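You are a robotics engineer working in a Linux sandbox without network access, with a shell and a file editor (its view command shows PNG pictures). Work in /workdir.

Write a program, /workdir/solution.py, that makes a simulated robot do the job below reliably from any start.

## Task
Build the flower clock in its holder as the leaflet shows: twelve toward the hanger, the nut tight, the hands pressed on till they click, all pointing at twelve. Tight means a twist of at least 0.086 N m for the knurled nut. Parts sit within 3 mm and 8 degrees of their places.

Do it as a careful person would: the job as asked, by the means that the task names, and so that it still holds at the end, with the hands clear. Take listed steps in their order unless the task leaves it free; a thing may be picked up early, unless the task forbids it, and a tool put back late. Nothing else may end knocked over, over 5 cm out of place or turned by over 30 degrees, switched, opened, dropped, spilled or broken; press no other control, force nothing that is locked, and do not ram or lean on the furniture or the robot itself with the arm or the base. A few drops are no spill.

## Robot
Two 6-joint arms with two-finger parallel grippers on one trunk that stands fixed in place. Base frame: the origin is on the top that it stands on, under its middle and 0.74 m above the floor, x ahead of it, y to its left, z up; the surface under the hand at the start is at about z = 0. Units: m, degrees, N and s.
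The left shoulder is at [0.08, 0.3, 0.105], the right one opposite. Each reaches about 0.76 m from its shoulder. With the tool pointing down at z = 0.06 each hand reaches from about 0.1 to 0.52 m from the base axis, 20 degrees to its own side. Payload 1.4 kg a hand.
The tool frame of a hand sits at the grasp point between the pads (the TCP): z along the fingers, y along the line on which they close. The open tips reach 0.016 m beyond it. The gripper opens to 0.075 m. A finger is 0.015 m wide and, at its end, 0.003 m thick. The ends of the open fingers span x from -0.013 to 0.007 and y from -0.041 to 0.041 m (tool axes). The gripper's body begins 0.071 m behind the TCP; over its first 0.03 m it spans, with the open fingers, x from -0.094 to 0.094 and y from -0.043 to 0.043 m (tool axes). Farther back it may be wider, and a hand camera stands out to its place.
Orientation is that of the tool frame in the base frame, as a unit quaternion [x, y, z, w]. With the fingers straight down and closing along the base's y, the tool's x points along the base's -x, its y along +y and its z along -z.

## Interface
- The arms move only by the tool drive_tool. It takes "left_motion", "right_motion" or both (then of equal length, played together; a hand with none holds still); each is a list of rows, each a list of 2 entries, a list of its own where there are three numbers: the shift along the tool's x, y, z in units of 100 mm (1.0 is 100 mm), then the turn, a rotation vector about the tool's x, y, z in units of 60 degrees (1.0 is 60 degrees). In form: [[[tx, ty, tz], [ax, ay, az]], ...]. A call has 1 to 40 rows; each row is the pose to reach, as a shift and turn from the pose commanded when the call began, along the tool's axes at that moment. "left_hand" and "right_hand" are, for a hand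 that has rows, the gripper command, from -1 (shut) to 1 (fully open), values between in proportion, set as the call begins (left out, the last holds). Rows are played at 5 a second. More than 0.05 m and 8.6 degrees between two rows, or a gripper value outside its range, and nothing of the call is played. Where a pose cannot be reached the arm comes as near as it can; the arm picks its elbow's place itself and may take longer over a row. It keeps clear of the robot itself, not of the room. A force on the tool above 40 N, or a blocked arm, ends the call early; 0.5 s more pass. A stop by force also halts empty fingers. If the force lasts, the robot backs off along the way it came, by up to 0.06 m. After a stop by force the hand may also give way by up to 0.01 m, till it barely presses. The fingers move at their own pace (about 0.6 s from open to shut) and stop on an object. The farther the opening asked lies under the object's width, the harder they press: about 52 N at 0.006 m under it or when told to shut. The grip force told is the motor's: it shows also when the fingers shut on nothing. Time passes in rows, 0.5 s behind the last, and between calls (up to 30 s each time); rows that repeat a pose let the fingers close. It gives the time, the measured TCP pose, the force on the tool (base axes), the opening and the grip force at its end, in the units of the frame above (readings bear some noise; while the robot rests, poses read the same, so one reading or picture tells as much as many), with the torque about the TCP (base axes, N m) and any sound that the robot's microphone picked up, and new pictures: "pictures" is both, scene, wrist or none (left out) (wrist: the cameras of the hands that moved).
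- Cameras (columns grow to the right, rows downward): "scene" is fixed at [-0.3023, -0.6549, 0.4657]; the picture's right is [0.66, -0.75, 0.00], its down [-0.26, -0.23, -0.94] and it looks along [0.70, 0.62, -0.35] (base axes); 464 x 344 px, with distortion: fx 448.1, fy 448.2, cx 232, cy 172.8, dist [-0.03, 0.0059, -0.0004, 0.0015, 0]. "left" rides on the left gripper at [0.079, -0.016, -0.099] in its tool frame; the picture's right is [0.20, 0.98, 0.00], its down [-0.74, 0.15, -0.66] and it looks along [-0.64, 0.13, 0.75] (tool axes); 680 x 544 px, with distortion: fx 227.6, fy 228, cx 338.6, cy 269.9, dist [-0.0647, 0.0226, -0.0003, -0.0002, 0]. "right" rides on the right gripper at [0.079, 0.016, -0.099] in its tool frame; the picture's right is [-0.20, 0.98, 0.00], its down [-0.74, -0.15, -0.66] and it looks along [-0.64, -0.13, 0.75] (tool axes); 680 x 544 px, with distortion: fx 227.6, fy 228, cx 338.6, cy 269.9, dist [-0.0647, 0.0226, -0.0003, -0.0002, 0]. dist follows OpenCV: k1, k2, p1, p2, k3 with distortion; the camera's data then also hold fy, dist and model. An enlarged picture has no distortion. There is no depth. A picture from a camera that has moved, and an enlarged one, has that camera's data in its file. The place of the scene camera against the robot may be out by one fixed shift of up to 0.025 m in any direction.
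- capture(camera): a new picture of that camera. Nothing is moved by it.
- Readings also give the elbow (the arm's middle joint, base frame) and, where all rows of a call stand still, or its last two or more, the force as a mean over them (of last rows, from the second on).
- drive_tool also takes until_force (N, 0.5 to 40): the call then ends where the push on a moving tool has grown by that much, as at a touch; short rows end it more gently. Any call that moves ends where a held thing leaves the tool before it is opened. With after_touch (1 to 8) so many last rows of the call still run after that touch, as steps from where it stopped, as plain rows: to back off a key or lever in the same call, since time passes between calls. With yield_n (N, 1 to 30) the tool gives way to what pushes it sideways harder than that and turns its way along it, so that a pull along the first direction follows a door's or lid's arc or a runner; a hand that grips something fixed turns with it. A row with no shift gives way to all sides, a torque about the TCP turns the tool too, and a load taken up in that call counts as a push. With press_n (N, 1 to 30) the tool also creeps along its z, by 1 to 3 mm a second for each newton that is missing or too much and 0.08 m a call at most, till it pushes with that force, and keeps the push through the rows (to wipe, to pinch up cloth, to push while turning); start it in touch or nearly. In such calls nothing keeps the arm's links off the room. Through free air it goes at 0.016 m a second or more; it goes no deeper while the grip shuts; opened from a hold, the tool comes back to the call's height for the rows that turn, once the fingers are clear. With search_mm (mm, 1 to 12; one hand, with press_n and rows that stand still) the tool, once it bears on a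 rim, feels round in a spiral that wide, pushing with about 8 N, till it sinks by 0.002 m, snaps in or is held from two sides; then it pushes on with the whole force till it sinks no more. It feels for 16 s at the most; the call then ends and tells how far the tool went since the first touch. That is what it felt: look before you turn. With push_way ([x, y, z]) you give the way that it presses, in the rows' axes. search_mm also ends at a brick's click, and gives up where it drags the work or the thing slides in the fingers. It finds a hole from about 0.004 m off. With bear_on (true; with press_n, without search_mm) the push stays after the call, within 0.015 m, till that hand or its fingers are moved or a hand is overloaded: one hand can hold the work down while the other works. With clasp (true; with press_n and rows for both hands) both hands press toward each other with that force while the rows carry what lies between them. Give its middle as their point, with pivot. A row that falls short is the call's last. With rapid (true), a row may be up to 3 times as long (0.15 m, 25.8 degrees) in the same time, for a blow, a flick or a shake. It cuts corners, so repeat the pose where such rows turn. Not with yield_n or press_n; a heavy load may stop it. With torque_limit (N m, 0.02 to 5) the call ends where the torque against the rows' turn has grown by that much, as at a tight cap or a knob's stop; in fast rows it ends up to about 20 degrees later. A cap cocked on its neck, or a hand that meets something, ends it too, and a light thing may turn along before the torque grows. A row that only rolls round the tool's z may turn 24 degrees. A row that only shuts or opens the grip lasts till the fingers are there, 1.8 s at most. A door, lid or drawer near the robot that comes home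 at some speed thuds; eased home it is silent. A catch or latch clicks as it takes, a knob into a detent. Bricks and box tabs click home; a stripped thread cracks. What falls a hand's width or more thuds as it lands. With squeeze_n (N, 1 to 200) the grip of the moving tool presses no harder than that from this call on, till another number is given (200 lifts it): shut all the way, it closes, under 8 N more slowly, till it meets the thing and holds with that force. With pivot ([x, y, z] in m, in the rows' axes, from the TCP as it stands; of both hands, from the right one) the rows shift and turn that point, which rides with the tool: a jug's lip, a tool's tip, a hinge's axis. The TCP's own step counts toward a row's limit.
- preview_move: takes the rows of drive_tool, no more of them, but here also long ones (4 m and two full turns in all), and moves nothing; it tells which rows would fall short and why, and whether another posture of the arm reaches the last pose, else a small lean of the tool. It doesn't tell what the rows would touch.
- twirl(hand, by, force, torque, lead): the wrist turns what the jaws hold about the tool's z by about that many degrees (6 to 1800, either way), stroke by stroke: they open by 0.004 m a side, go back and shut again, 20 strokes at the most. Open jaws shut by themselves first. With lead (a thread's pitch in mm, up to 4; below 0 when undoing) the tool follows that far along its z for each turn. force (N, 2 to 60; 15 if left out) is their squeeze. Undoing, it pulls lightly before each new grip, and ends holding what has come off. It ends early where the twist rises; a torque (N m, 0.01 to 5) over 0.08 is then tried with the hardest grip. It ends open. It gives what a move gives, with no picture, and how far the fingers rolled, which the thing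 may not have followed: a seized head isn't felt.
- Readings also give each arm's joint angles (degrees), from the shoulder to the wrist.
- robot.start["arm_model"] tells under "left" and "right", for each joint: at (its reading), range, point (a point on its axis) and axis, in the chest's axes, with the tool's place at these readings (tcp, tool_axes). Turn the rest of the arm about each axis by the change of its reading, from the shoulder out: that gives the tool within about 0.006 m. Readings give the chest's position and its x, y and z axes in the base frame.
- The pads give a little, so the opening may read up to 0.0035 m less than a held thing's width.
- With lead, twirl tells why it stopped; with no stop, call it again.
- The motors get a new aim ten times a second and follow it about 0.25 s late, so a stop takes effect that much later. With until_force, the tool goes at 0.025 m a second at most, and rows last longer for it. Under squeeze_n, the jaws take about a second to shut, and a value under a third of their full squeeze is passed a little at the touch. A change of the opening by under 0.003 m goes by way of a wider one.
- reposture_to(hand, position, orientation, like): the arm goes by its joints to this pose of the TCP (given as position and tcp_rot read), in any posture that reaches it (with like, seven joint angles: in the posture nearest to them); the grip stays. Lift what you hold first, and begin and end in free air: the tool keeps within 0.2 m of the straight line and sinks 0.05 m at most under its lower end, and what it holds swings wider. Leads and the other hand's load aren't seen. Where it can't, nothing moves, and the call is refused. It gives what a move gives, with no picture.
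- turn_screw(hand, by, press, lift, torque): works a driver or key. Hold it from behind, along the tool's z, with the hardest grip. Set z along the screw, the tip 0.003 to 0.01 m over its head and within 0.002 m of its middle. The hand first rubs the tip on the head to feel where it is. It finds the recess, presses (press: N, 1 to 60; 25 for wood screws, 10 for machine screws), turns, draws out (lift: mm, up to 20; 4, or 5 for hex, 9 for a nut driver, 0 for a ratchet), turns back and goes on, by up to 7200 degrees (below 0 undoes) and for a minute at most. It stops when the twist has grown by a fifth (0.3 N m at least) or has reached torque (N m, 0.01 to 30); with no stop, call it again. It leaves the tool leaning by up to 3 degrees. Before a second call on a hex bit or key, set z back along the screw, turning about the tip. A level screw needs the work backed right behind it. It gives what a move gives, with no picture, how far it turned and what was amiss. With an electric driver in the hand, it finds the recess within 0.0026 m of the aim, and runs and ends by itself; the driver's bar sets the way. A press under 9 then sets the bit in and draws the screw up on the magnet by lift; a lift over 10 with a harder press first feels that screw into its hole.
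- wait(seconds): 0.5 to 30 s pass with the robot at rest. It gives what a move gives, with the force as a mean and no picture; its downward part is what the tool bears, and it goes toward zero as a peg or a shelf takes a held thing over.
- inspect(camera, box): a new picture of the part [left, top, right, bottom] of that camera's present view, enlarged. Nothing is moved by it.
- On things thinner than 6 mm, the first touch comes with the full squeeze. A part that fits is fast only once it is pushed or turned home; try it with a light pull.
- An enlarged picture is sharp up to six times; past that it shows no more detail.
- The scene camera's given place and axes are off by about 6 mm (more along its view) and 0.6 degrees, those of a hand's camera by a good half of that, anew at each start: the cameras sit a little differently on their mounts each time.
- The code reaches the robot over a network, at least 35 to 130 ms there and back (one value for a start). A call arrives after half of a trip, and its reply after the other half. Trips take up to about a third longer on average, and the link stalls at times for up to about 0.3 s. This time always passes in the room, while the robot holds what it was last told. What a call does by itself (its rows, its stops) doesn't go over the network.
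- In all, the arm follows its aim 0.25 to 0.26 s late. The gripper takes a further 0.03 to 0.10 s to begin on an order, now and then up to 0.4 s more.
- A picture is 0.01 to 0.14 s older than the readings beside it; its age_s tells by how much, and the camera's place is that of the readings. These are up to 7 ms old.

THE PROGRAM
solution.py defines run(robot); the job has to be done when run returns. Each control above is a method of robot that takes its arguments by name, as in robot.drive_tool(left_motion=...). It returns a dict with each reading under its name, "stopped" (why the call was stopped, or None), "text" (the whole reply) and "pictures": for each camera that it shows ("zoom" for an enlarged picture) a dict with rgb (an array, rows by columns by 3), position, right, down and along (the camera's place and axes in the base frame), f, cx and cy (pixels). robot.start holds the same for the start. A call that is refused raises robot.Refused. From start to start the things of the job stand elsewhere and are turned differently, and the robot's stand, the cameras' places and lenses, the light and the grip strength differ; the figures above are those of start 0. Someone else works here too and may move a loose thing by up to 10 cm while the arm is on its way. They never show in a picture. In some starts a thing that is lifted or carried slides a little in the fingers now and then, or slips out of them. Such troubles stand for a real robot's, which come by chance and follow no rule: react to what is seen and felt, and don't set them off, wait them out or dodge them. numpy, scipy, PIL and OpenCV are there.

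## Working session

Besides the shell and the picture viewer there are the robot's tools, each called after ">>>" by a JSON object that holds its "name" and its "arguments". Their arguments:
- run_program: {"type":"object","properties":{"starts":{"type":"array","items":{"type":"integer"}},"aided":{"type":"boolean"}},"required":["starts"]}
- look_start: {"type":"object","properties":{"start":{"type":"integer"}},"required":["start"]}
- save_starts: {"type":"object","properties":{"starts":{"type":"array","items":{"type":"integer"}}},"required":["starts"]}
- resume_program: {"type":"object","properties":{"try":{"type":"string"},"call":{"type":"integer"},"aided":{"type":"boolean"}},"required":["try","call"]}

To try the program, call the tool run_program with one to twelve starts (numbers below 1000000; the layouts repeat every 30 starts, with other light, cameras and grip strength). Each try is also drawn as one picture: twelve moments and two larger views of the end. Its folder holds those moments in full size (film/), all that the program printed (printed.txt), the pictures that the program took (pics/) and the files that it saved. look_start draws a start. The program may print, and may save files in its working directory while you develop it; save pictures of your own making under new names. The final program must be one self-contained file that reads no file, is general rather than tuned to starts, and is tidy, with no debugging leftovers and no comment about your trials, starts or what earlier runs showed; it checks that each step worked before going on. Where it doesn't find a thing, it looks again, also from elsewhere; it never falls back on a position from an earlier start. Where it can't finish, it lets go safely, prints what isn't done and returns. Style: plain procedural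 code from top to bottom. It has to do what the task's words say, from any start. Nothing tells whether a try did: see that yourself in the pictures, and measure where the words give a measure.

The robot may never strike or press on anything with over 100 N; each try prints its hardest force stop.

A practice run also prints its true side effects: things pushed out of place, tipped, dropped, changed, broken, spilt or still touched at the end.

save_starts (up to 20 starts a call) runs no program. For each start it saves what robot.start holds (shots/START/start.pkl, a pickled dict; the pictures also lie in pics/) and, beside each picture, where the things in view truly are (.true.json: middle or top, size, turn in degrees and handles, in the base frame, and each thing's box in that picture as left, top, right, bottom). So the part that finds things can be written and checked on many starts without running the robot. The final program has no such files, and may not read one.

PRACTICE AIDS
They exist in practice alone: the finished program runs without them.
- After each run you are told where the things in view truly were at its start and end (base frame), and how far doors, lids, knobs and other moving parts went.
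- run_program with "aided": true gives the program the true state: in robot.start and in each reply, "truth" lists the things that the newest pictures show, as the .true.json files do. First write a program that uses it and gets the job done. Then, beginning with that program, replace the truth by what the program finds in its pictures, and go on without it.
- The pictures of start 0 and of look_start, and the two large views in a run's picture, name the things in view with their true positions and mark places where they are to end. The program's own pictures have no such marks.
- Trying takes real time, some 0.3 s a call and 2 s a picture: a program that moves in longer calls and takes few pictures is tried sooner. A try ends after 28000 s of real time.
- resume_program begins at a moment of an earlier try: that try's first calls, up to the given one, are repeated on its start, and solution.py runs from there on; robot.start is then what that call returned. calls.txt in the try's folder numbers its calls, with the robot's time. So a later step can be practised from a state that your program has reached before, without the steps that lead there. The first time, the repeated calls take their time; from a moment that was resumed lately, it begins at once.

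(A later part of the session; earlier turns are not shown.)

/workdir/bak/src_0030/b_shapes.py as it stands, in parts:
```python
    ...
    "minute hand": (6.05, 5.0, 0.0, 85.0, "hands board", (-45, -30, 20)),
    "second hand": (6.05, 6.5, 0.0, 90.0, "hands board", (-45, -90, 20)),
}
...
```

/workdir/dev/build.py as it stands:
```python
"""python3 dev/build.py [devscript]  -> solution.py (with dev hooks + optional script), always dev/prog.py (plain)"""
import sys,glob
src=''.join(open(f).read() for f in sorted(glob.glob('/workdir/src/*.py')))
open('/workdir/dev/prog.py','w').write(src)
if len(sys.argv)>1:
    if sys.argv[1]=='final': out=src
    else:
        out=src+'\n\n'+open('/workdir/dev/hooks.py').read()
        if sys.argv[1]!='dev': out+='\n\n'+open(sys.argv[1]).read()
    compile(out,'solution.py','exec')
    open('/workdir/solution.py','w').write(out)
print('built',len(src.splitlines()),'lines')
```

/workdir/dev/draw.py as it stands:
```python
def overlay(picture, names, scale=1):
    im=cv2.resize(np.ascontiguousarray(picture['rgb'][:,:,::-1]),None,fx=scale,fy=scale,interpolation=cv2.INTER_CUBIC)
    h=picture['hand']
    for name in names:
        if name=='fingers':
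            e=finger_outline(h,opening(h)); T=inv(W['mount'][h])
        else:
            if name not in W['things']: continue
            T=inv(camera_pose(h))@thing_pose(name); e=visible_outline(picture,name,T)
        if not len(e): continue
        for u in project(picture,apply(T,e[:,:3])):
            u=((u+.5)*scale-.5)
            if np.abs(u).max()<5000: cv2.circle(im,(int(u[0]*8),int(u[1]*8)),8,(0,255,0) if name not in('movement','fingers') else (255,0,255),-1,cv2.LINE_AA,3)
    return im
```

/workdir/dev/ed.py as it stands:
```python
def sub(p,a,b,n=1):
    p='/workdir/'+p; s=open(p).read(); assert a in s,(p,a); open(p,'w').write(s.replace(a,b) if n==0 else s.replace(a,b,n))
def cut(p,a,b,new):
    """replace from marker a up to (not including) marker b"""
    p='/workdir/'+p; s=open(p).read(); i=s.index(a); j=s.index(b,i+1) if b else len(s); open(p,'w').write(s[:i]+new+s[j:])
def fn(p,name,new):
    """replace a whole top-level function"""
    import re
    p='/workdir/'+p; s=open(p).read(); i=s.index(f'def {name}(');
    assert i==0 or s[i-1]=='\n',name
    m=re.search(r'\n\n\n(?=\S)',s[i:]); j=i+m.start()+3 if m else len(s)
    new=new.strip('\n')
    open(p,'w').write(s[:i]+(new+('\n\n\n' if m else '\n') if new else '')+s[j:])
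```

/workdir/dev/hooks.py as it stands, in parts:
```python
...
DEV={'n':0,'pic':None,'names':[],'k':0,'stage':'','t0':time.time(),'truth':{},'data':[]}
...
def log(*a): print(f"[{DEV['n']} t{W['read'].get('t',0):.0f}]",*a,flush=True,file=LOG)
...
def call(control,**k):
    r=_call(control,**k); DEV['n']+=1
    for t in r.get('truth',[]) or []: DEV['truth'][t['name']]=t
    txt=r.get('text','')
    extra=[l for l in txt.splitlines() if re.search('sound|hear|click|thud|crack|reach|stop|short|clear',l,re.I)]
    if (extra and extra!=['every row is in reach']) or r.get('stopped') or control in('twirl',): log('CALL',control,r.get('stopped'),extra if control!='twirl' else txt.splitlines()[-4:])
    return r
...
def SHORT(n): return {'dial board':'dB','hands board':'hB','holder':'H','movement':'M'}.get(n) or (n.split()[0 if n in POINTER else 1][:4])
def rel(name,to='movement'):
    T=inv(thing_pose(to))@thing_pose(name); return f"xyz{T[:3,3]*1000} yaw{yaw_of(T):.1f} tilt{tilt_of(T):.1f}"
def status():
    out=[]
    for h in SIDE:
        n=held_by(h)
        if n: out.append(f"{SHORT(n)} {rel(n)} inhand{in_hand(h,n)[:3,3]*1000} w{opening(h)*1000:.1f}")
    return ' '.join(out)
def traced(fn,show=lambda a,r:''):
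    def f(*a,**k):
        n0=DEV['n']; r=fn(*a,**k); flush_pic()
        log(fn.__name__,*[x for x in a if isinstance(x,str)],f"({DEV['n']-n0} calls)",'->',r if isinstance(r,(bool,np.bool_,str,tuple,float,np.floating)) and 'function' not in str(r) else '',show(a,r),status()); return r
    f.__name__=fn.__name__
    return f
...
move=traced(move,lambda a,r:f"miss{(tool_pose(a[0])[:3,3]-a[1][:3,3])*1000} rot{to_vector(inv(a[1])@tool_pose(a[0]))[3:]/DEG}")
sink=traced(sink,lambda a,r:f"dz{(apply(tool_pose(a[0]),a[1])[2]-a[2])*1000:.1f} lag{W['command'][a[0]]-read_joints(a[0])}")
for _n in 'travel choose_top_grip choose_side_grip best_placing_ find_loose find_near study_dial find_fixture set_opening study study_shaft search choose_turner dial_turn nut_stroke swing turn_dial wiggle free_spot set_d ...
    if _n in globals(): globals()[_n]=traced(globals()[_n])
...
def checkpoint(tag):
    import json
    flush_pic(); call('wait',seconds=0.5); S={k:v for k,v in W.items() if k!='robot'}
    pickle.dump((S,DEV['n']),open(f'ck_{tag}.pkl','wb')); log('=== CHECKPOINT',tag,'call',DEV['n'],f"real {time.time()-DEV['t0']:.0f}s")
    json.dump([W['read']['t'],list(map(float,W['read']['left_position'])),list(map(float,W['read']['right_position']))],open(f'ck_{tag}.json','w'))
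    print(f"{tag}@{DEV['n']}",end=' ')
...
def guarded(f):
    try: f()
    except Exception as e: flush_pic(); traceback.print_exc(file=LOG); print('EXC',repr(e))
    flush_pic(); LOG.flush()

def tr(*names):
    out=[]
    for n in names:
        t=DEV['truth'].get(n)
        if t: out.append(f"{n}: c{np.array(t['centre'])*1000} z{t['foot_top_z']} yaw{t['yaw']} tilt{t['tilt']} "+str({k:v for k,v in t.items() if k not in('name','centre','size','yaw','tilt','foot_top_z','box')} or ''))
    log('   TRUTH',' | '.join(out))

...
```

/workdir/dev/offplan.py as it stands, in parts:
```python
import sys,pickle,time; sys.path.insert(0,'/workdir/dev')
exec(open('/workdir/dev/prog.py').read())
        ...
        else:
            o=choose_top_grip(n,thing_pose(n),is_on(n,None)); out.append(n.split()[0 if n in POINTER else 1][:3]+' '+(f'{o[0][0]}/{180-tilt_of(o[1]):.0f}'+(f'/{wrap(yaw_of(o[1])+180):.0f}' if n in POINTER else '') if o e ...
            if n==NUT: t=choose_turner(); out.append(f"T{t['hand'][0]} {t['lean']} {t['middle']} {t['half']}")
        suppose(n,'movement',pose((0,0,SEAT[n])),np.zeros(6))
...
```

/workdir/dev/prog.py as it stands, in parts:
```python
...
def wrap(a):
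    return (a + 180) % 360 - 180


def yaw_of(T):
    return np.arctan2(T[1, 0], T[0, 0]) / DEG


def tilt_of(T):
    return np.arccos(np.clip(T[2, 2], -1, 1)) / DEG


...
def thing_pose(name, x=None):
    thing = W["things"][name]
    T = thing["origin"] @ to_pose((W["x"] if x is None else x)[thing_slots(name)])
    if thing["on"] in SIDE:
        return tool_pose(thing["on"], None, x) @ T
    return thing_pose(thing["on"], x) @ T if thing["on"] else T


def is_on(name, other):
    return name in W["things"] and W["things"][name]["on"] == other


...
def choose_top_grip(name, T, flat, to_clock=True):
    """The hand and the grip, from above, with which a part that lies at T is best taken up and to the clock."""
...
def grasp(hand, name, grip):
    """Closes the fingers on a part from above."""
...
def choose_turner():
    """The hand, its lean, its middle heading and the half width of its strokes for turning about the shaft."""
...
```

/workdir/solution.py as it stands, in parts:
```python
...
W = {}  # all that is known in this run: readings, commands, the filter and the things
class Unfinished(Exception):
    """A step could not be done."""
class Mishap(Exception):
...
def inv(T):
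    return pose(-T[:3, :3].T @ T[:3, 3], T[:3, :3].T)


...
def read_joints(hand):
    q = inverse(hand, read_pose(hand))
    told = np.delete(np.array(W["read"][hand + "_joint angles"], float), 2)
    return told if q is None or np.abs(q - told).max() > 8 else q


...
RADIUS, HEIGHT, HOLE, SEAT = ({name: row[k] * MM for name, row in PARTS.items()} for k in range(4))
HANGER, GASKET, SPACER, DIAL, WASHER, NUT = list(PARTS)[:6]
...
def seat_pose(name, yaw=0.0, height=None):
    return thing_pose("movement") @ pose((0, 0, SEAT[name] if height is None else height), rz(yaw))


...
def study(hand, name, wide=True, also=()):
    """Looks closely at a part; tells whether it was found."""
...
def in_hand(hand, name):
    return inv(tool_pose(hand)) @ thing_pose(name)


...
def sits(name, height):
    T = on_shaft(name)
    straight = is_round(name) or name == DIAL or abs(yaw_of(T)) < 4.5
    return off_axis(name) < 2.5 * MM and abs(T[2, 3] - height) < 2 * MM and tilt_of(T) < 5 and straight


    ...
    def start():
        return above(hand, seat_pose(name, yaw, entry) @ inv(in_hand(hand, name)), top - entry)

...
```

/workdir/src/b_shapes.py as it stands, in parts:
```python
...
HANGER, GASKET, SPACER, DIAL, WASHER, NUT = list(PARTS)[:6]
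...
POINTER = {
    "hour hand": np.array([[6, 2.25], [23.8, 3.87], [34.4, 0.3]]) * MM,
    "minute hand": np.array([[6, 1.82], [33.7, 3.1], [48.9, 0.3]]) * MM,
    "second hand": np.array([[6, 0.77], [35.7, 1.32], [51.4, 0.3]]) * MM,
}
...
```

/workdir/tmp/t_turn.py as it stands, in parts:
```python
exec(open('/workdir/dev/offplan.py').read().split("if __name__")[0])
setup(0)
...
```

```bash
cd /workdir && sed -i 's/"second hand": (6.05, 6.5,/"second hand": (6.05, 4.8,/' src/b_shapes.py && grep -n '"second hand": (' src/b_shapes.py && python3 - <<'E'
import sys; sys.path.insert(0,'/workdir/dev')
from ed import *
sub('dev/offplan.py',"""o=choose_top_grip(n,thing_pose(n)); out.append(n.split()[0 if n in POINTER else 1][:3]+' '+(f'{o[1][0]}{o[0]:.1f}/{o[3]}' if o else 'NONE'))""",
"""o=choose_top_grip(n,thing_pose(n),is_on(n,None)); out.append(n.split()[0 if n in POINTER else 1][:3]+' '+(f'{o[0][0]}/{180-tilt_of(o[1]):.0f}'+(f'/{wrap(yaw_of(o[1])+180):.0f}' if n in POINTER else '') if o else 'NONE'))
            if n==NUT: t=choose_turner(); out.append(f"T{t['hand'][0]} {t['lean']} {t['middle']} {t['half']}")""")
E
python3 dev/build.py; (python3 dev/offplan.py 0 1 2 3 4 5 6 7 8 9 > tmp/a.txt & python3 dev/offplan.py 10 11 12 13 14 15 16 17 18 19 > tmp/b.txt; wait); cat tmp/a.txt tmp/b.txt | sed 's/ | /|/g' | cut -c1-230
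```

```text
15:    "second hand": (6.05, 4.8, 0.0, 90.0, "hands board", (-45, -90, 20)),
built 2173 lines
0 han l/10|gas l/10|spa r/10|DIAL r 0.79 ((-1, 0.025, 30, 3), (-1, 0.025, 30, 9))|was r/10|nut r/10|Tr 5 45 90|hou r/10/0|min r/10/0|sec r/10/0 28s
1 han l/10|gas l/10|spa r/25|DIAL r 0.92 ((1, 0, 90, 3), (1, 0, 90, 6))|was r/10|nut r/10|Tr 5 45 90|hou r/10/0|min r/10/0|sec r/10/0 9s
2 han l/10|gas l/10|spa l/10|DIAL r 1.06 ((1, 0, 96, 3), (1, 0, 96, 3))|was r/15|nut r/15|Tl 5 -40 90|hou r/15/0|min r/15/0|sec r/15/0 12s
3 han l/10|gas l/10|spa r/20|DIAL r 1.06 ((1, 0, 96, 3), (1, 0, 96, 0))|was r/20|nut r/20|Tl 0 -35 90|hou r/25/0|min r/25/0|sec r/25/0 13s
4 han l/10|gas l/10|spa r/10|DIAL r 0.92 ((1, 0, 12, 3), (1, 0, 12, 6))|was r/10|nut r/10|Tr 5 45 90|hou r/10/0|min r/10/0|sec r/10/0 12s
5 han l/10|gas l/10|spa l/10|DIAL r 0.75 ((-1, 0, 120, 3), (-1, 0, 66, 3))|was l/10|nut l/10|Tl 0 -20 90|hou l/10/0|min l/15/0|sec l/40/0 20s
6 han l/10|gas l/10|spa r/10|DIAL r 0.82 ((1, 0, 66, 3), (1, 0, 84, 3))|was r/10|nut r/10|Tl 0 -45 90|hou r/10/0|min r/10/12|sec r/10/0 21s
7 han l/10|gas l/10|spa r/10|DIAL r 0.92 ((1, 0, 12, 3), (1, 0, 12, 6))|was r/10|nut r/10|Tr 5 45 90|hou r/10/0|min r/10/0|sec r/10/0 12s
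8 han l/10|gas l/10|spa r/10|DIAL r 0.65 ((1, 0.025, 66, 6), (1, 0.025, 66, 9))|was l/10|nut l/10|Tl 0 -45 90|hou r/10/0|min r/10/0|sec r/10/0 21s
9 han l/10|gas l/10|spa l/10|DIAL r 0.90 ((-1, 0, 84, 3), (-1, 0, 84, 3))|was l/10|nut l/10|Tl 0 -20 90|hou l/15/0|min l/35/0|sec r/45/12 9s
10 han l/10|gas l/10|spa r/10|DIAL r 0.66 ((1, 0.025, 42, 3), (1, 0.025, 90, 3))|was r/10|nut r/10|Tl 0 -45 90|hou r/10/0|min r/10/0|sec r/10/-12 22s
11 han l/10|gas l/10|spa l/10|DIAL r 0.92 ((1, 0, 30, 3), (1, 0, 30, 6))|was l/15|nut l/10|Tl 0 -35 90|hou r/25/0|min r/25/0|sec r/25/0 10s
12 han l/10|gas l/10|spa r/10|DIAL r 0.91 ((1, 0, 72, 6), (1, 0, 72, 6))|was r/10|nut r/10|Tr 5 50 90|hou r/10/0|min r/10/0|sec r/10/0 10s
13 han l/10|gas l/10|spa l/30|DIAL r 0.92 ((1, 0, 84, 3), (1, 0, 84, 6))|was r/10|nut l/10|Tl 0 -45 90|hou r/10/0|min r/10/0|sec r/10/0 13s
14 han l/10|gas l/10|spa r/20|DIAL r 1.02 ((1, 0, 90, 3), (1, 0, 90, 3))|was l/10|nut l/10|Tl 0 -35 90|hou r/25/0|min r/25/0|sec r/25/0 10s
15 han l/15|gas l/10|spa r/5|DIAL r 0.92 ((1, -0.025, 78, 6), (1, -0.025, 78, 3))|was r/10|nut r/10|Tr 0 45 90|hou r/10/0|min r/10/0|sec r/10/0 21s
16 han l/10|gas l/10|spa r/15|DIAL r 0.65 ((-1, 0.025, 42, 12), (-1, 0.025, 42, 6))|was l/10|nut l/10|Tl 0 -40 90|hou l/10/0|min r/20/0|sec r/20/0 22s
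17 han l/10|gas l/10|spa r/20|DIAL r 0.87 ((-1, 0.025, 36, 3), (-1, 0.025, 36, 6))|was l/20|nut l/15|Tl 0 -35 90|hou r/25/0|min r/25/0|sec r/25/0 19s
18 han l/10|gas l/10|spa l/10|DIAL r 0.92 ((1, 0, 30, 3), (1, 0, 30, 6))|was l/20|nut l/15|Tl 0 -35 90|hou r/25/0|min r/25/0|sec r/25/0 12s
19 han l/10|gas l/10|spa l/10|DIAL r 0.91 ((1, 0, 90, 6), (1, 0, 90, 6))|was r/10|nut r/10|Tl 0 -45 90|hou r/10/0|min r/10/0|sec r/10/0 10s
```

```bash
cd /workdir && python3 - <<'E'
import sys; sys.path.insert(0,'/workdir/dev')
from ed import *
H='dev/hooks.py'
sub(H,"and 'function' not in str(r) else ''","and 'array' not in str(r) else ''")
sub(H,"for _n in 'travel choose_top_grip choose_side_grip","""choose_top_grip=traced(choose_top_grip,lambda a,r:r and f"{r[0]} lean{180-tilt_of(r[1]):.0f} yaw{wrap(yaw_of(r[1])+180):.0f}")
choose_turner=traced(choose_turner,lambda a,r:r)
for _n in 'travel lift nut_height choose_side_grip""")
sub(H," choose_turner dial_turn"," dial_turn")
sub(H,"""inhand{in_hand(h,n)[:3,3]*1000}""","""inhand{in_hand(h,n)[:3,3]*1000} spin{np.degrees(np.arcsin(in_hand(h,n)[1,0])):.0f}""")
sub(H,"""if (extra and extra!=['every row is in reach']) or r.get('stopped') or control in('twirl',): log('CALL',control,r.get('stopped'),extra if control!='twirl' else txt.splitlines()[-4:])""",
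"""if (extra and extra!=['every row is in reach']) or r.get('stopped'): log('CALL',control,[e[:110] for e in extra] or r.get('stopped'))""")
open('/workdir/dev/s2.py','w').write('''
_lose=lose
def lose(name,why,hand=None):
    log('MISHAP',name,why); tr(name); _lose(name,why,hand)
_put_on=put_on
def put_on(name):
    try: _put_on(name)
    finally: log('STEP',name,name in W['things'] and rel(name),repr(W['heard'])); tr(name)
    if name in (SPACER,NUT): checkpoint(SHORT(name))
_nut_stroke=nut_stroke
def nut_stroke(turner,*a):
    r=_nut_stroke(turner,*a); log('   STROKE',a,r,f"q6 {read_joints(turner['hand'])[5]:.0f}",rel(NUT)); tr(NUT,DIAL); return r
_screw_nut=screw_nut
def screw_nut():
    try: _screw_nut()
    finally: log('STEP screw',rel(NUT),rel(DIAL)); tr(NUT,DIAL)
    checkpoint('tight')
_let_go=let_go
def let_go(hand,name):
    _let_go(hand,name); tr(name)
_Unf=Unfinished.__init__
def _init(self,*a): log('UNFINISHED',*a); Exception.__init__(self,*a)
Unfinished.__init__=_init
_run=run
def run(robot):
    DEV['keep']=True
    def job():
        _run(robot); log('END'); 
        if all(sits(n,SEAT[n]) for n in POINTER) and DEV.get('extra'): DEV['extra']()
    guarded(job)
''')
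open('/workdir/dev/s3.py','w').write(open('/workdir/dev/s2.py').read()+'''
def extra():
    name='second hand'; tr(*POINTER,DIAL); print('ALL SIT',end=' ')
    if int(W['robot'].start['left_position'][2]*1e4)%2: return
    hand,grip=choose_top_grip(name,thing_pose(name),False); grasp(hand,name,grip)
    move(hand,seat_pose(name,10)@inv(in_hand(hand,name)),0.002); study(hand,name,False); let_go(hand,name); log('TURNED',W['heard']); tr(*POINTER,DIAL); print('turn trial')
DEV['extra']=extra
''')
E
python3 dev/build.py dev/s3.py && python3 -c "
import runpy; g=runpy.run_path('/workdir/solution.py'); print('ok')"; rm -f log.txt; df -h /workdir | tail -1; du -sh runs
```

```text
built 2173 lines
ok
/dev/vda        252G  6.2G   76G   8% /
4.7G	runs
```

>>> {"name": "run_program", "arguments": {"starts": [60,61,62,63,64,65,66,68,69,70,73,76], "aided": true}}

```text
start 60: the program ran to its end; ended at 1027 s after 725 calls; force stops 0; side effects: none; picture: runs/018_start60/film.png
truly, at the start (base frame, m): steel hanger middle [0.291, 0.374, 0.021], turned -76.0 degrees; rubber gasket middle [0.399, 0.4, 0.021], turned -76.0 degrees; dial spacer middle [0.381, -0.286, 0.012], turned -74.0 degrees; flowered dial middle [0.326, 0.254, 0.064], turned -76.0 degrees; brass washer middle [0.304, -0.25, 0.021], turned -82.0 degrees; knurled nut middle [0.244, -0.258, 0.024], turned -82.0 degrees; hour hand middle [0.28, -0.309, 0.023], turned -82.0 degrees; minute hand middle [0.295, -0.368, 0.023], turned -82.0 degrees; second hand middle [0.305, -0.427, 0.023], turned -82.0 degrees; dial board middle [0.348, 0.311, 0.034], turned -76.0 degrees; hands board middle [0.315, -0.335, 0.012], turned -82.0 degrees; clock movement middle [0.355, -0.01, 0.067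], turned -90.0 degrees; clock leaflet middle [0.604, -0.068, 0.133], turned -87.0 degrees; clock holder middle [0.355, -0.01, 0.024], turned -90.0 degrees; cork block middle [0.615, 0.61, 0.018], turned -102.0 degrees; cd spindle middle [0.625, -0.63, 0.043], turned 90.0 degrees
truly, at the end (base frame, m): flowered dial middle [0.355, -0.01, 0.068], turned -88.0 degrees; brass washer middle [0.355, -0.01, 0.07], turned -44.0 degrees; knurled nut middle [0.355, -0.01, 0.074], turned -36.0 degrees; hour hand middle [0.368, -0.009, 0.082], turned -88.0 degrees; minute hand middle [0.375, -0.009, 0.088], turned -88.0 degrees; second hand middle [0.377, -0.01, 0.093], turned -90.0 degrees; clock movement middle [0.355, -0.01, 0.067], turned -89.0 degrees; clock holder middle [0.355, -0.01, 0.024], turned -90.0 degrees; clock leaflet middle [0.604, -0.068, 0.133], turned -87.0 degrees; dial board middle [0.348, 0.311, 0.034], turned -76.0 degrees; hands board middle [0.315, -0.335, 0.012], turned -82.0 degrees
spac@172 nut@322 tight@464 ALL SIT turn trial

start 61: the program ran to its end; ended at 942 s after 697 calls; force stops 0; side effects: none; picture: runs/018_start61/film.png
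truly, at the start (base frame, m): steel hanger middle [0.316, 0.408, 0.021], turned -117.0 degrees; rubber gasket middle [0.415, 0.358, 0.021], turned -117.0 degrees; dial spacer middle [0.47, -0.253, 0.012], turned -29.0 degrees; flowered dial middle [0.265, 0.293, 0.064], turned -117.0 degrees; brass washer middle [0.399, -0.175, 0.021], turned -90.0 degrees; knurled nut middle [0.339, -0.175, 0.024], turned -90.0 degrees; hour hand middle [0.368, -0.23, 0.023], turned -90.0 degrees; minute hand middle [0.376, -0.29, 0.023], turned -90.0 degrees; second hand middle [0.377, -0.35, 0.023], turned -90.0 degrees; hands board middle [0.4, -0.26, 0.012], turned -90.0 degrees; dial board middle [0.319, 0.322, 0.034], turned -117.0 degrees; clock movement middle [0.355, -0.01, 0.067], turned -90.0 degrees; clock holder middle [0.355, -0.01, 0.024], turned -90.0 degrees; clock leaflet middle [0.634, -0.022, 0.133], turned -90.0 degrees; cork block middle [0.615, 0.61, 0.018], turned -102.0 degrees; cd spindle middle [0.625, -0.63, 0.043], turned 90.0 degrees
truly, at the end (base frame, m): flowered dial middle [0.355, -0.01, 0.068], turned -86.0 degrees; brass washer middle [0.355, -0.01, 0.07], turned -59.0 degrees; knurled nut middle [0.355, -0.01, 0.074], turned -88.0 degrees; hour hand middle [0.368, -0.009, 0.082], turned -87.0 degrees; minute hand middle [0.375, -0.009, 0.088], turned -87.0 degrees; second hand middle [0.377, -0.009, 0.093], turned -87.0 degrees; clock movement middle [0.355, -0.01, 0.067], turned -89.0 degrees; clock holder middle [0.355, -0.01, 0.024], turned -90.0 degrees; dial board middle [0.318, 0.321, 0.034], turned -116.0 degrees; clock leaflet middle [0.634, -0.022, 0.133], turned -90.0 degrees; hands board middle [0.4, -0.26, 0.012], turned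 -90.0 degrees
spac@205 nut@378 tight@520 ALL SIT turn trial

start 62: the program ran to its end; ended at 912 s after 666 calls; force stops 0; side effects: none; picture: runs/018_start62/film.png
truly, at the start (base frame, m): steel hanger middle [0.329, 0.452, 0.021], turned -120.0 degrees; rubber gasket middle [0.425, 0.396, 0.021], turned -120.0 degrees; dial spacer middle [0.228, 0.003, 0.004], turned -65.0 degrees; flowered dial middle [0.271, 0.341, 0.064], turned -120.0 degrees; brass washer middle [0.368, -0.203, 0.021], turned -111.0 degrees; knurled nut middle [0.312, -0.182, 0.024], turned -111.0 degrees; hour hand middle [0.32, -0.243, 0.023], turned -111.0 degrees; minute hand middle [0.305, -0.302, 0.023], turned -111.0 degrees; second hand middle [0.285, -0.359, 0.023], turned -111.0 degrees; hands board middle [0.338, -0.283, 0.012], turned -111.0 degrees; dial board middle [0.327, 0.366, 0.034], turned -120.0 degrees; clock movement middle [0.355, 0.04, 0.067], turned -90.0 degrees; clock holder middle [0.355, 0.04, 0.024], turned -90.0 degrees; clock leaflet middle [0.608, 0.001, 0.133], turned -93.0 degrees; cd spindle middle [0.625, -0.58, 0.043], turned 90.0 degrees; cork block middle [0.615, 0.66, 0.018], turned -102.0 degrees
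truly, at the end (base frame, m): flowered dial middle [0.355, 0.04, 0.068], turned -87.0 degrees; brass washer middle [0.355, 0.04, 0.07], turned -70.0 degrees; knurled nut middle [0.355, 0.04, 0.074], turned -106.0 degrees; hour hand middle [0.368, 0.038, 0.082], turned -101.0 degrees; minute hand middle [0.305, -0.302, 0.023], turned -111.0 degrees; second hand middle [0.285, -0.359, 0.023], turned -111.0 degrees; dial board middle [0.327, 0.366, 0.034], turned -120.0 degrees; hands board middle [0.338, -0.283, 0.012], turned -111.0 degrees
spac@183 nut@359 tight@515 Stopped: the hour hand won't sit as it should. Not done: hour hand, minute hand, second hand.

start 63: the program ran to its end; ended at 1002 s after 704 calls; force stops 0; side effects: none; picture: runs/018_start63/film.png
truly, at the start (base frame, m): steel hanger middle [0.364, 0.446, 0.021], turned -127.0 degrees; rubber gasket middle [0.453, 0.379, 0.021], turned -127.0 degrees; dial spacer middle [0.462, -0.002, 0.004], turned 97.0 degrees; flowered dial middle [0.294, 0.343, 0.064], turned -127.0 degrees; brass washer middle [0.332, -0.166, 0.021], turned -67.0 degrees; knurled nut middle [0.276, -0.189, 0.024], turned -67.0 degrees; hour hand middle [0.324, -0.229, 0.023], turned -67.0 degrees; minute hand middle [0.354, -0.281, 0.023], turned -67.0 degrees; second hand middle [0.379, -0.336, 0.023], turned -67.0 degrees; hands board middle [0.365, -0.244, 0.012], turned -67.0 degrees; dial board middle [0.352, 0.362, 0.034], turned -127.0 degrees; clock movement middle [0.355, 0.09, 0.067], turned -90.0 degrees; clock holder middle [0.355, 0.09, 0.024], turned -90.0 degrees; clock leaflet middle [0.632, 0.084, 0.133], turned -91.0 degrees; cd spindle middle [0.625, -0.53, 0.043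], turned 90.0 degrees
truly, at the end (base frame, m): flowered dial middle [0.356, 0.09, 0.068], turned -90.0 degrees; brass washer middle [0.356, 0.09, 0.07], turned -31.0 degrees; knurled nut middle [0.355, 0.09, 0.074], turned -41.0 degrees; hour hand middle [0.367, 0.096, 0.082], turned -63.0 degrees; minute hand middle [0.354, -0.281, 0.023], turned -67.0 degrees; second hand middle [0.379, -0.336, 0.023], turned -67.0 degrees; dial board middle [0.352, 0.362, 0.034], turned -127.0 degrees; hands board middle [0.365, -0.244, 0.012], turned -67.0 degrees; clock movement middle [0.355, 0.09, 0.067], turned -91.0 degrees; clock holder middle [0.355, 0.09, 0.024], turned -90.0 degrees
spac@199 nut@392 tight@536 Stopped: the hour hand won't sit as it should. Not done: hour hand, minute hand, second hand.

start 64: the program ran to its end; ended at 976 s after 676 calls; force stops 0; side effects: none; picture: runs/018_start64/film.png
truly, at the start (base frame, m): steel hanger middle [0.328, 0.301, 0.021], turned -83.0 degrees; rubber gasket middle [0.438, 0.314, 0.021], turned -83.0 degrees; dial spacer middle [0.324, -0.146, 0.004], turned 64.0 degrees; flowered dial middle [0.349, 0.178, 0.064], turned -83.0 degrees; brass washer middle [0.324, -0.242, 0.021], turned -78.0 degrees; knurled nut middle [0.266, -0.255, 0.024], turned -78.0 degrees; hour hand middle [0.305, -0.303, 0.023], turned -78.0 degrees; minute hand middle [0.324, -0.36, 0.023], turned -78.0 degrees; second hand middle [0.338, -0.418, 0.023], turned -78.0 degrees; dial board middle [0.377, 0.231, 0.034], turned -83.0 degrees; hands board middle [0.342, -0.326, 0.012], turned -78.0 degrees; clock movement middle [0.355, -0.01, 0.067], turned -90.0 degrees; clock holder middle [0.355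, -0.01, 0.024], turned -90.0 degrees; clock leaflet middle [0.629, 0.072, 0.133], turned -90.0 degrees; cork block middle [0.615, 0.61, 0.018], turned -102.0 degrees; cd spindle middle [0.625, -0.63, 0.043], turned 90.0 degrees
truly, at the end (base frame, m): flowered dial middle [0.355, -0.01, 0.068], turned -89.0 degrees; brass washer middle [0.355, -0.01, 0.07], turned -43.0 degrees; knurled nut middle [0.355, -0.01, 0.074], turned -59.0 degrees; hour hand middle [0.369, -0.01, 0.082], turned -88.0 degrees; minute hand middle [0.376, -0.009, 0.088], turned -88.0 degrees; second hand middle [0.377, -0.009, 0.093], turned -88.0 degrees; clock movement middle [0.355, -0.01, 0.067], turned -89.0 degrees; clock holder middle [0.355, -0.01, 0.024], turned -90.0 degrees; dial board middle [0.377, 0.231, 0.034], turned -83.0 degrees; clock leaflet middle [0.629, 0.072, 0.133], turned -90.0 degrees; hands board middle [0.342, -0.326, 0.012], turned -78.0 degrees
spac@185 nut@342 tight@504 ALL SIT turn trial

start 65: the program ran to its end; ended at 1110 s after 821 calls; force stops 0; side effects: none; picture: runs/018_start65/film.png
truly, at the start (base frame, m): steel hanger middle [0.351, 0.586, 0.021], turned -120.0 degrees; rubber gasket middle [0.447, 0.531, 0.021], turned -120.0 degrees; dial spacer middle [0.171, -0.044, 0.004], turned -156.0 degrees; flowered dial middle [0.294, 0.474, 0.064], turned -120.0 degrees; brass washer middle [0.376, 0.02, 0.021], turned -85.0 degrees; knurled nut middle [0.317, 0.015, 0.024], turned -85.0 degrees; hour hand middle [0.35, -0.037, 0.023], turned -85.0 degrees; minute hand middle [0.362, -0.096, 0.023], turned -85.0 degrees; second hand middle [0.368, -0.156, 0.023], turned -85.0 degrees; dial board middle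 [0.35, 0.5, 0.034], turned -120.0 degrees; hands board middle [0.384, -0.064, 0.012], turned -85.0 degrees; cd spindle middle [0.625, -0.43, 0.043], turned 90.0 degrees; clock movement middle [0.355, 0.19, 0.067], turned -90.0 degrees; clock holder middle [0.355, 0.19, 0.024], turned -90.0 degrees
truly, at the end (base frame, m): flowered dial middle [0.355, 0.19, 0.068], turned -91.0 degrees; brass washer middle [0.355, 0.19, 0.07], turned -2.0 degrees; knurled nut middle [0.355, 0.19, 0.074], turned -63.0 degrees; hour hand middle [0.369, 0.19, 0.082], turned -91.0 degrees; minute hand middle [0.376, 0.19, 0.088], turned -91.0 degrees; second hand middle [0.377, 0.193, 0.093], turned -82.0 degrees; dial board middle [0.349, 0.5, 0.034], turned -119.0 degrees; clock movement middle [0.355, 0.19, 0.067], turned -91.0 degrees; clock holder middle [0.355, 0.19, 0.024], turned -90.0 degrees
spac@183 nut@348 tight@493 Stopped: the second hand won't sit as it should. Not done: second hand.

start 66: the program ran to its end; ended at 980 s after 688 calls; force stops 0; side effects: none; picture: runs/018_start66/film.png
truly, at the start (base frame, m): steel hanger middle [0.303, 0.427, 0.021], turned -102.0 degrees; rubber gasket middle [0.412, 0.405, 0.021], turned -102.0 degrees; dial spacer middle [0.375, -0.145, 0.012], turned 137.0 degrees; flowered dial middle [0.284, 0.303, 0.064], turned -102.0 degrees; brass washer middle [0.279, -0.182, 0.021], turned -79.0 degrees; knurled nut middle [0.22, -0.194, 0.024], turned -79.0 degrees; hour hand middle [0.258, -0.242, 0.023], turned -79.0 degrees; minute hand middle [0.277, -0.3, 0.023], turned -79.0 degrees; second hand middle [0.289, -0.358, 0.023], turned -79.0 degrees; dial board middle [0.328, 0.345, 0.034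], turned -102.0 degrees; hands board middle [0.295, -0.266, 0.012], turned -79.0 degrees; clock holder middle [0.305, 0.04, 0.024], turned -90.0 degrees; clock leaflet middle [0.562, -0.046, 0.133], turned -85.0 degrees; cd spindle middle [0.575, -0.58, 0.043], turned 90.0 degrees; cork block middle [0.565, 0.66, 0.018], turned -102.0 degrees
truly, at the end (base frame, m): flowered dial middle [0.305, 0.04, 0.068], turned -88.0 degrees; brass washer middle [0.305, 0.04, 0.07], turned -44.0 degrees; knurled nut middle [0.305, 0.04, 0.074], turned -42.0 degrees; hour hand middle [0.319, 0.041, 0.082], turned -87.0 degrees; minute hand middle [0.326, 0.041, 0.088], turned -89.0 degrees; second hand middle [0.327, 0.041, 0.093], turned -88.0 degrees; clock movement middle [0.305, 0.04, 0.067], turned -89.0 degrees; clock holder middle [0.305, 0.04, 0.024], turned -90.0 degrees; clock leaflet middle [0.562, -0.046, 0.133], turned -85.0 degrees; hands board middle [0.295, -0.266, 0.012], turned -79.0 degrees; dial board middle [0.328, 0.345, 0.034], turned -102.0 degrees; cd spindle middle [0.575, -0.58, 0.043], turned 90.0 degrees
spac@178 nut@365 tight@518 ALL SIT turn trial

start 68: the program ran to its end; ended at 908 s after 631 calls; force stops 0; side effects: none; picture: runs/018_start68/film.png
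truly, at the start (base frame, m): steel hanger middle [0.274, 0.351, 0.021], turned -98.0 degrees; rubber gasket middle [0.384, 0.336, 0.021], turned -98.0 degrees; dial spacer middle [0.304, -0.403, 0.004], turned 166.0 degrees; flowered dial middle [0.262, 0.227, 0.064], turned -98.0 degrees; brass washer middle [0.303, -0.099, 0.021], turned -86.0 degrees; knurled nut middle [0.243, -0.103, 0.024], turned -86.0 degrees; minute hand middle [0.286, -0.215, 0.023], turned -86.0 degrees; second hand middle [0.291, -0.275, 0.023], turned -86.0 degrees; dial board middle [0.304, 0.271, 0.034], turned -98.0 degrees; hands board middle [0.308, -0.184, 0.012], turned -86.0 degrees; clock leaflet middle [0.567, 0.094, 0.133], turned -96.0 degrees; clock movement middle [0.305, 0.04, 0.067], turned -90.0 degrees; clock holder middle [0.305, 0.04, 0.024], turned -90.0 degrees; cd spindle middle [0.575, -0.58, 0.043], turned 90.0 degrees; cork block middle [0.565, 0.66, 0.018], turned -102.0 degrees
truly, at the end (base frame, m): flowered dial middle [0.305, 0.04, 0.068], turned -92.0 degrees; brass washer middle [0.305, 0.04, 0.07], turned -81.0 degrees; knurled nut middle [0.305, 0.04, 0.074], turned -59.0 degrees; hour hand middle [0.317, 0.034, 0.082], turned -113.0 degrees; minute hand middle [0.286, -0.215, 0.023], turned -86.0 degrees; second hand middle [0.292, -0.275, 0.023], turned -86.0 degrees; dial board middle [0.303, 0.271, 0.034], turned -98.0 degrees; hands board middle [0.309, -0.183, 0.012], turned -86.0 degrees; cd spindle middle [0.575, -0.58, 0.043], turned 90.0 degrees; cork block middle [0.565, 0.66, 0.018], turned -102.0 degrees
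spac@200 nut@368 tight@484 Stopped: the hour hand won't sit as it should. Not done: hour hand, minute hand, second hand.

start 69: the program ran to its end; ended at 193 s after 166 calls; force stops 0; side effects: none; picture: runs/018_start69/film.png
truly, at the start (base frame, m): steel hanger middle [0.261, 0.586, 0.021], turned -81.0 degrees; rubber gasket middle [0.37, 0.604, 0.021], turned -81.0 degrees; dial spacer middle [0.124, -0.038, 0.004], turned 149.0 degrees; flowered dial middle [0.287, 0.463, 0.064], turned -81.0 degrees; brass washer middle [0.371, -0.042, 0.021], turned -88.0 degrees; knurled nut middle [0.311, -0.044, 0.024], turned -88.0 degrees; hour hand middle [0.342, -0.098, 0.023], turned -88.0 degrees; minute hand middle [0.351, -0.157, 0.023], turned -88.0 degrees; second hand middle [0.355, -0.217, 0.023], turned -88.0 degrees; clock movement middle [0.355, 0.19, 0.067], turned -90.0 degrees; clock holder middle [0.355, 0.19, 0.024], turned -90.0 degrees; clock leaflet middle [0.604, 0.249, 0.133], turned -93.0 degrees; hands board middle [0.375, -0.127, 0.012], turned -88.0 degrees; dial board middle [0.313, 0.518, 0.034], turned -81.0 degrees; cd spindle middle [0.625, -0.43, 0.043], turned 90.0 degrees
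truly, at the end (base frame, m): steel hanger middle [0.374, 0.191, 0.057], turned -90.0 degrees; dial spacer middle [0.057, -0.057, 0.004], turned 156.0 degrees; flowered dial middle [0.287, 0.463, 0.064], turned -81.0 degrees; brass washer middle [0.371, -0.042, 0.021], turned -88.0 degrees; knurled nut middle [0.311, -0.044, 0.024], turned -88.0 degrees; hour hand middle [0.342, -0.098, 0.023], turned -88.0 degrees; minute hand middle [0.351, -0.157, 0.023], turned -88.0 degrees; second hand middle [0.355, -0.217, 0.023], turned -88.0 degrees; dial board middle [0.313, 0.518, 0.034], turned -81.0 degrees; clock movement middle [0.355, 0.19, 0.067], turned -90.0 degrees; clock holder middle [0.355, 0.19, 0.024], turned -90.0 degrees; hands board middle [0.375, -0.127, 0.012], turned -88.0 degrees
Trying again: the dial spacer is not where it was.
Stopped: there is no way to grip the dial spacer. Not done: dial spacer, flowered dial, brass washer, knurled nut, tightening, hour hand, minute hand, second hand.

start 70: the program ran to its end; ended at 948 s after 642 calls; force stops 0; side effects: none; picture: runs/018_start70/film.png
truly, at the start (base frame, m): steel hanger middle [0.301, 0.351, 0.021], turned -91.0 degrees; rubber gasket middle [0.412, 0.35, 0.021], turned -91.0 degrees; dial spacer middle [0.222, -0.068, 0.004], turned 39.0 degrees; flowered dial middle [0.306, 0.226, 0.064], turned -91.0 degrees; brass washer middle [0.335, -0.208, 0.021], turned -114.0 degrees; knurled nut middle [0.28, -0.183, 0.024], turned -114.0 degrees; hour hand middle [0.284, -0.245, 0.023], turned -114.0 degrees; minute hand middle [0.266, -0.303, 0.023], turned -114.0 degrees; second hand middle [0.243, -0.358, 0.023], turned -114.0 degrees; dial board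 middle [0.341, 0.276, 0.034], turned -91.0 degrees; hands board middle [0.301, -0.285, 0.012], turned -114.0 degrees; clock movement middle [0.305, 0.04, 0.067], turned -90.0 degrees; clock holder middle [0.305, 0.04, 0.024], turned -90.0 degrees; clock leaflet middle [0.57, 0.051, 0.133], turned -89.0 degrees; cd spindle middle [0.575, -0.58, 0.043], turned 90.0 degrees; cork block middle [0.565, 0.66, 0.018], turned -102.0 degrees
truly, at the end (base frame, m): flowered dial middle [0.305, 0.039, 0.068], turned -91.0 degrees; brass washer middle [0.305, 0.039, 0.07], turned -135.0 degrees; knurled nut middle [0.304, 0.04, 0.074], turned -85.0 degrees; hour hand middle [0.318, 0.039, 0.082], turned -92.0 degrees; minute hand middle [0.325, 0.039, 0.088], turned -91.0 degrees; second hand middle [0.326, 0.039, 0.093], turned -91.0 degrees; hands board middle [0.301, -0.286, 0.012], turned -114.0 degrees; dial board middle [0.341, 0.276, 0.034], turned -91.0 degrees; cd spindle middle [0.575, -0.58, 0.043], turned 90.0 degrees
spac@181 nut@352 tight@477 ALL SIT

start 73: the program ran to its end; ended at 529 s after 409 calls; force stops 0; side effects: none; picture: runs/018_start73/film.png
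truly, at the start (base frame, m): steel hanger middle [0.27, 0.397, 0.021], turned -111.0 degrees; rubber gasket middle [0.374, 0.358, 0.021], turned -111.0 degrees; dial spacer middle [0.427, 0.112, 0.004], turned 17.0 degrees; flowered dial middle [0.231, 0.278, 0.064], turned -111.0 degrees; brass washer middle [0.332, -0.134, 0.021], turned -102.0 degrees; knurled nut middle [0.273, -0.121, 0.024], turned -102.0 degrees; hour hand middle [0.289, -0.181, 0.023], turned -102.0 degrees; minute hand middle [0.284, -0.241, 0.023], turned -102.0 degrees; second hand middle [0.272, -0.3, 0.023], turned -102.0 degrees; dial board middle [0.282, 0.313, 0.034], turned -111.0 degrees; hands board middle [0.314, -0.217, 0.012], turned -102.0 degrees; clock movement middle [0.305, 0.04, 0.067], turned -90.0 degrees; clock holder middle [0.305, 0.04, 0.024], turned -90.0 degrees; clock leaflet middle [0.583, 0.032, 0.133], turned -89.0 degrees; cd spindle middle [0.575, -0.58, 0.043], turned 90.0 degrees; cork block middle [0.565, 0.66, 0.018], turned -102.0 degrees
truly, at the end (base frame, m): steel hanger middle [0.324, 0.041, 0.057], turned -90.0 degrees; dial spacer middle [0.305, 0.041, 0.064], turned -27.0 degrees; flowered dial middle [0.231, 0.279, 0.064], turned -111.0 degrees; brass washer middle [0.332, -0.134, 0.021], turned -102.0 degrees; knurled nut middle [0.273, -0.121, 0.024], turned -102.0 degrees; hour hand middle [0.289, -0.181, 0.023], turned -102.0 degrees; minute hand middle [0.284, -0.241, 0.023], turned -102.0 degrees; second hand middle [0.272, -0.3, 0.023], turned -102.0 degrees; dial board middle [0.282, 0.313, 0.034], turned -111.0 degrees; hands board middle [0.314, -0.217, 0.012], turned -102.0 degrees; cd spindle middle [0.575, -0.58, 0.043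], turned 90.0 degrees; cork block middle [0.565, 0.66, 0.018], turned -102.0 degrees
spac@197 Trying again: the flowered dial is not where it was.
Trying again: the flowered dial is not where it was.
Trying again: the flowered dial is not where it was.
Stopped: the flowered dial is nowhere to be seen. Not done: flowered dial, brass washer, knurled nut, tightening, hour hand, minute hand, second hand.

start 76: the program ran to its end; ended at 399 s after 330 calls; force stops 0; side effects: none; picture: runs/018_start76/film.png
truly, at the start (base frame, m): steel hanger middle [0.226, 0.46, 0.021], turned -55.0 degrees; rubber gasket middle [0.317, 0.523, 0.021], turned -55.0 degrees; dial spacer middle [0.274, -0.211, 0.012], turned 148.0 degrees; flowered dial middle [0.303, 0.361, 0.064], turned -55.0 degrees; brass washer middle [0.305, -0.066, 0.021], turned -90.0 degrees; hour hand middle [0.274, -0.122, 0.023], turned -90.0 degrees; minute hand middle [0.282, -0.182, 0.023], turned -90.0 degrees; second hand middle [0.284, -0.242, 0.023], turned -90.0 degrees; dial board middle [0.303, 0.422, 0.034], turned -55.0 degrees; hands board middle [0.306, -0.151, 0.012], turned -90.0 degrees; clock movement middle [0.305, 0.09, 0.067], turned -90.0 degrees; clock holder middle [0.305, 0.09, 0.024], turned -90.0 degrees; cd spindle middle [0.575, -0.53, 0.043], turned 90.0 degrees; clock leaflet middle [0.565, 0.0, 0.133], turned -88.0 degrees
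truly, at the end (base frame, m): dial spacer middle [0.304, 0.089, 0.064], turned 115.0 degrees; flowered dial middle [0.304, 0.089, 0.068], turned -92.0 degrees; brass washer middle [0.305, -0.066, 0.021], turned -90.0 degrees; knurled nut middle [0.245, -0.067, 0.024], turned -90.0 degrees; hour hand middle [0.274, -0.122, 0.023], turned -90.0 degrees; minute hand middle [0.282, -0.182, 0.023], turned -90.0 degrees; second hand middle [0.284, -0.242, 0.023], turned -90.0 degrees; dial board middle [0.302, 0.422, 0.034], turned -55.0 degrees; hands board middle [0.306, -0.151, 0.012], turned -90.0 degrees; clock movement middle [0.305, 0.089, 0.067], turned -90.0 degrees; cd spindle middle [0.575, -0.53, 0.043], turned 90.0 degrees; clock holder middle [0.305, 0.09, 0.024], turned -90.0 degrees
Trying again: the rubber gasket slipped out of the fingers.
spac@242 Stopped: the right arm has no clear way. Not done: brass washer, knurled nut, tightening, hour hand, minute hand, second hand.
```

```bash
cd /workdir; ls; wc -l src/*.py; cat dev/lg.sh; ls runs | tail -15
```

```text
bak
dev
pics
runs
shots
solution.py
src
start0
tmp
  337 src/a_geom.py
  202 src/b_shapes.py
  480 src/c_vision.py
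  254 src/d_motion.py
  304 src/e_plan.py
  533 src/f_tasks.py
   63 src/z_run.py
 2173 total
#!/bin/bash
# lg.sh run from to
awk -v a=$2 -v b=$3 '{n=substr($1,2)+0; if(substr($1,1,1)=="[") ok=(n>=a&&n<=b); if(ok) print}' /workdir/runs/$1/log.txt | grep -v 'set_opening\|  File\|\^\^' | sed 's/ t[0-9]*\]/]/; s/  */ /g; s/np.float64//g; s/np.int64//g; s/ ([0-9] calls)//; s/steel //; s/rubber //; s/dial spacer/spacer/; s/brass //; s/knurled //; s/flowered //; s/ right/ R/; s/ left/ L/' | cut -c1-${4:-200}
017_start40
017_start43
017_start44
018_start60
018_start61
018_start62
018_start63
018_start64
018_start65
018_start66
018_start68
018_start69
018_start70
018_start73
018_start76
```

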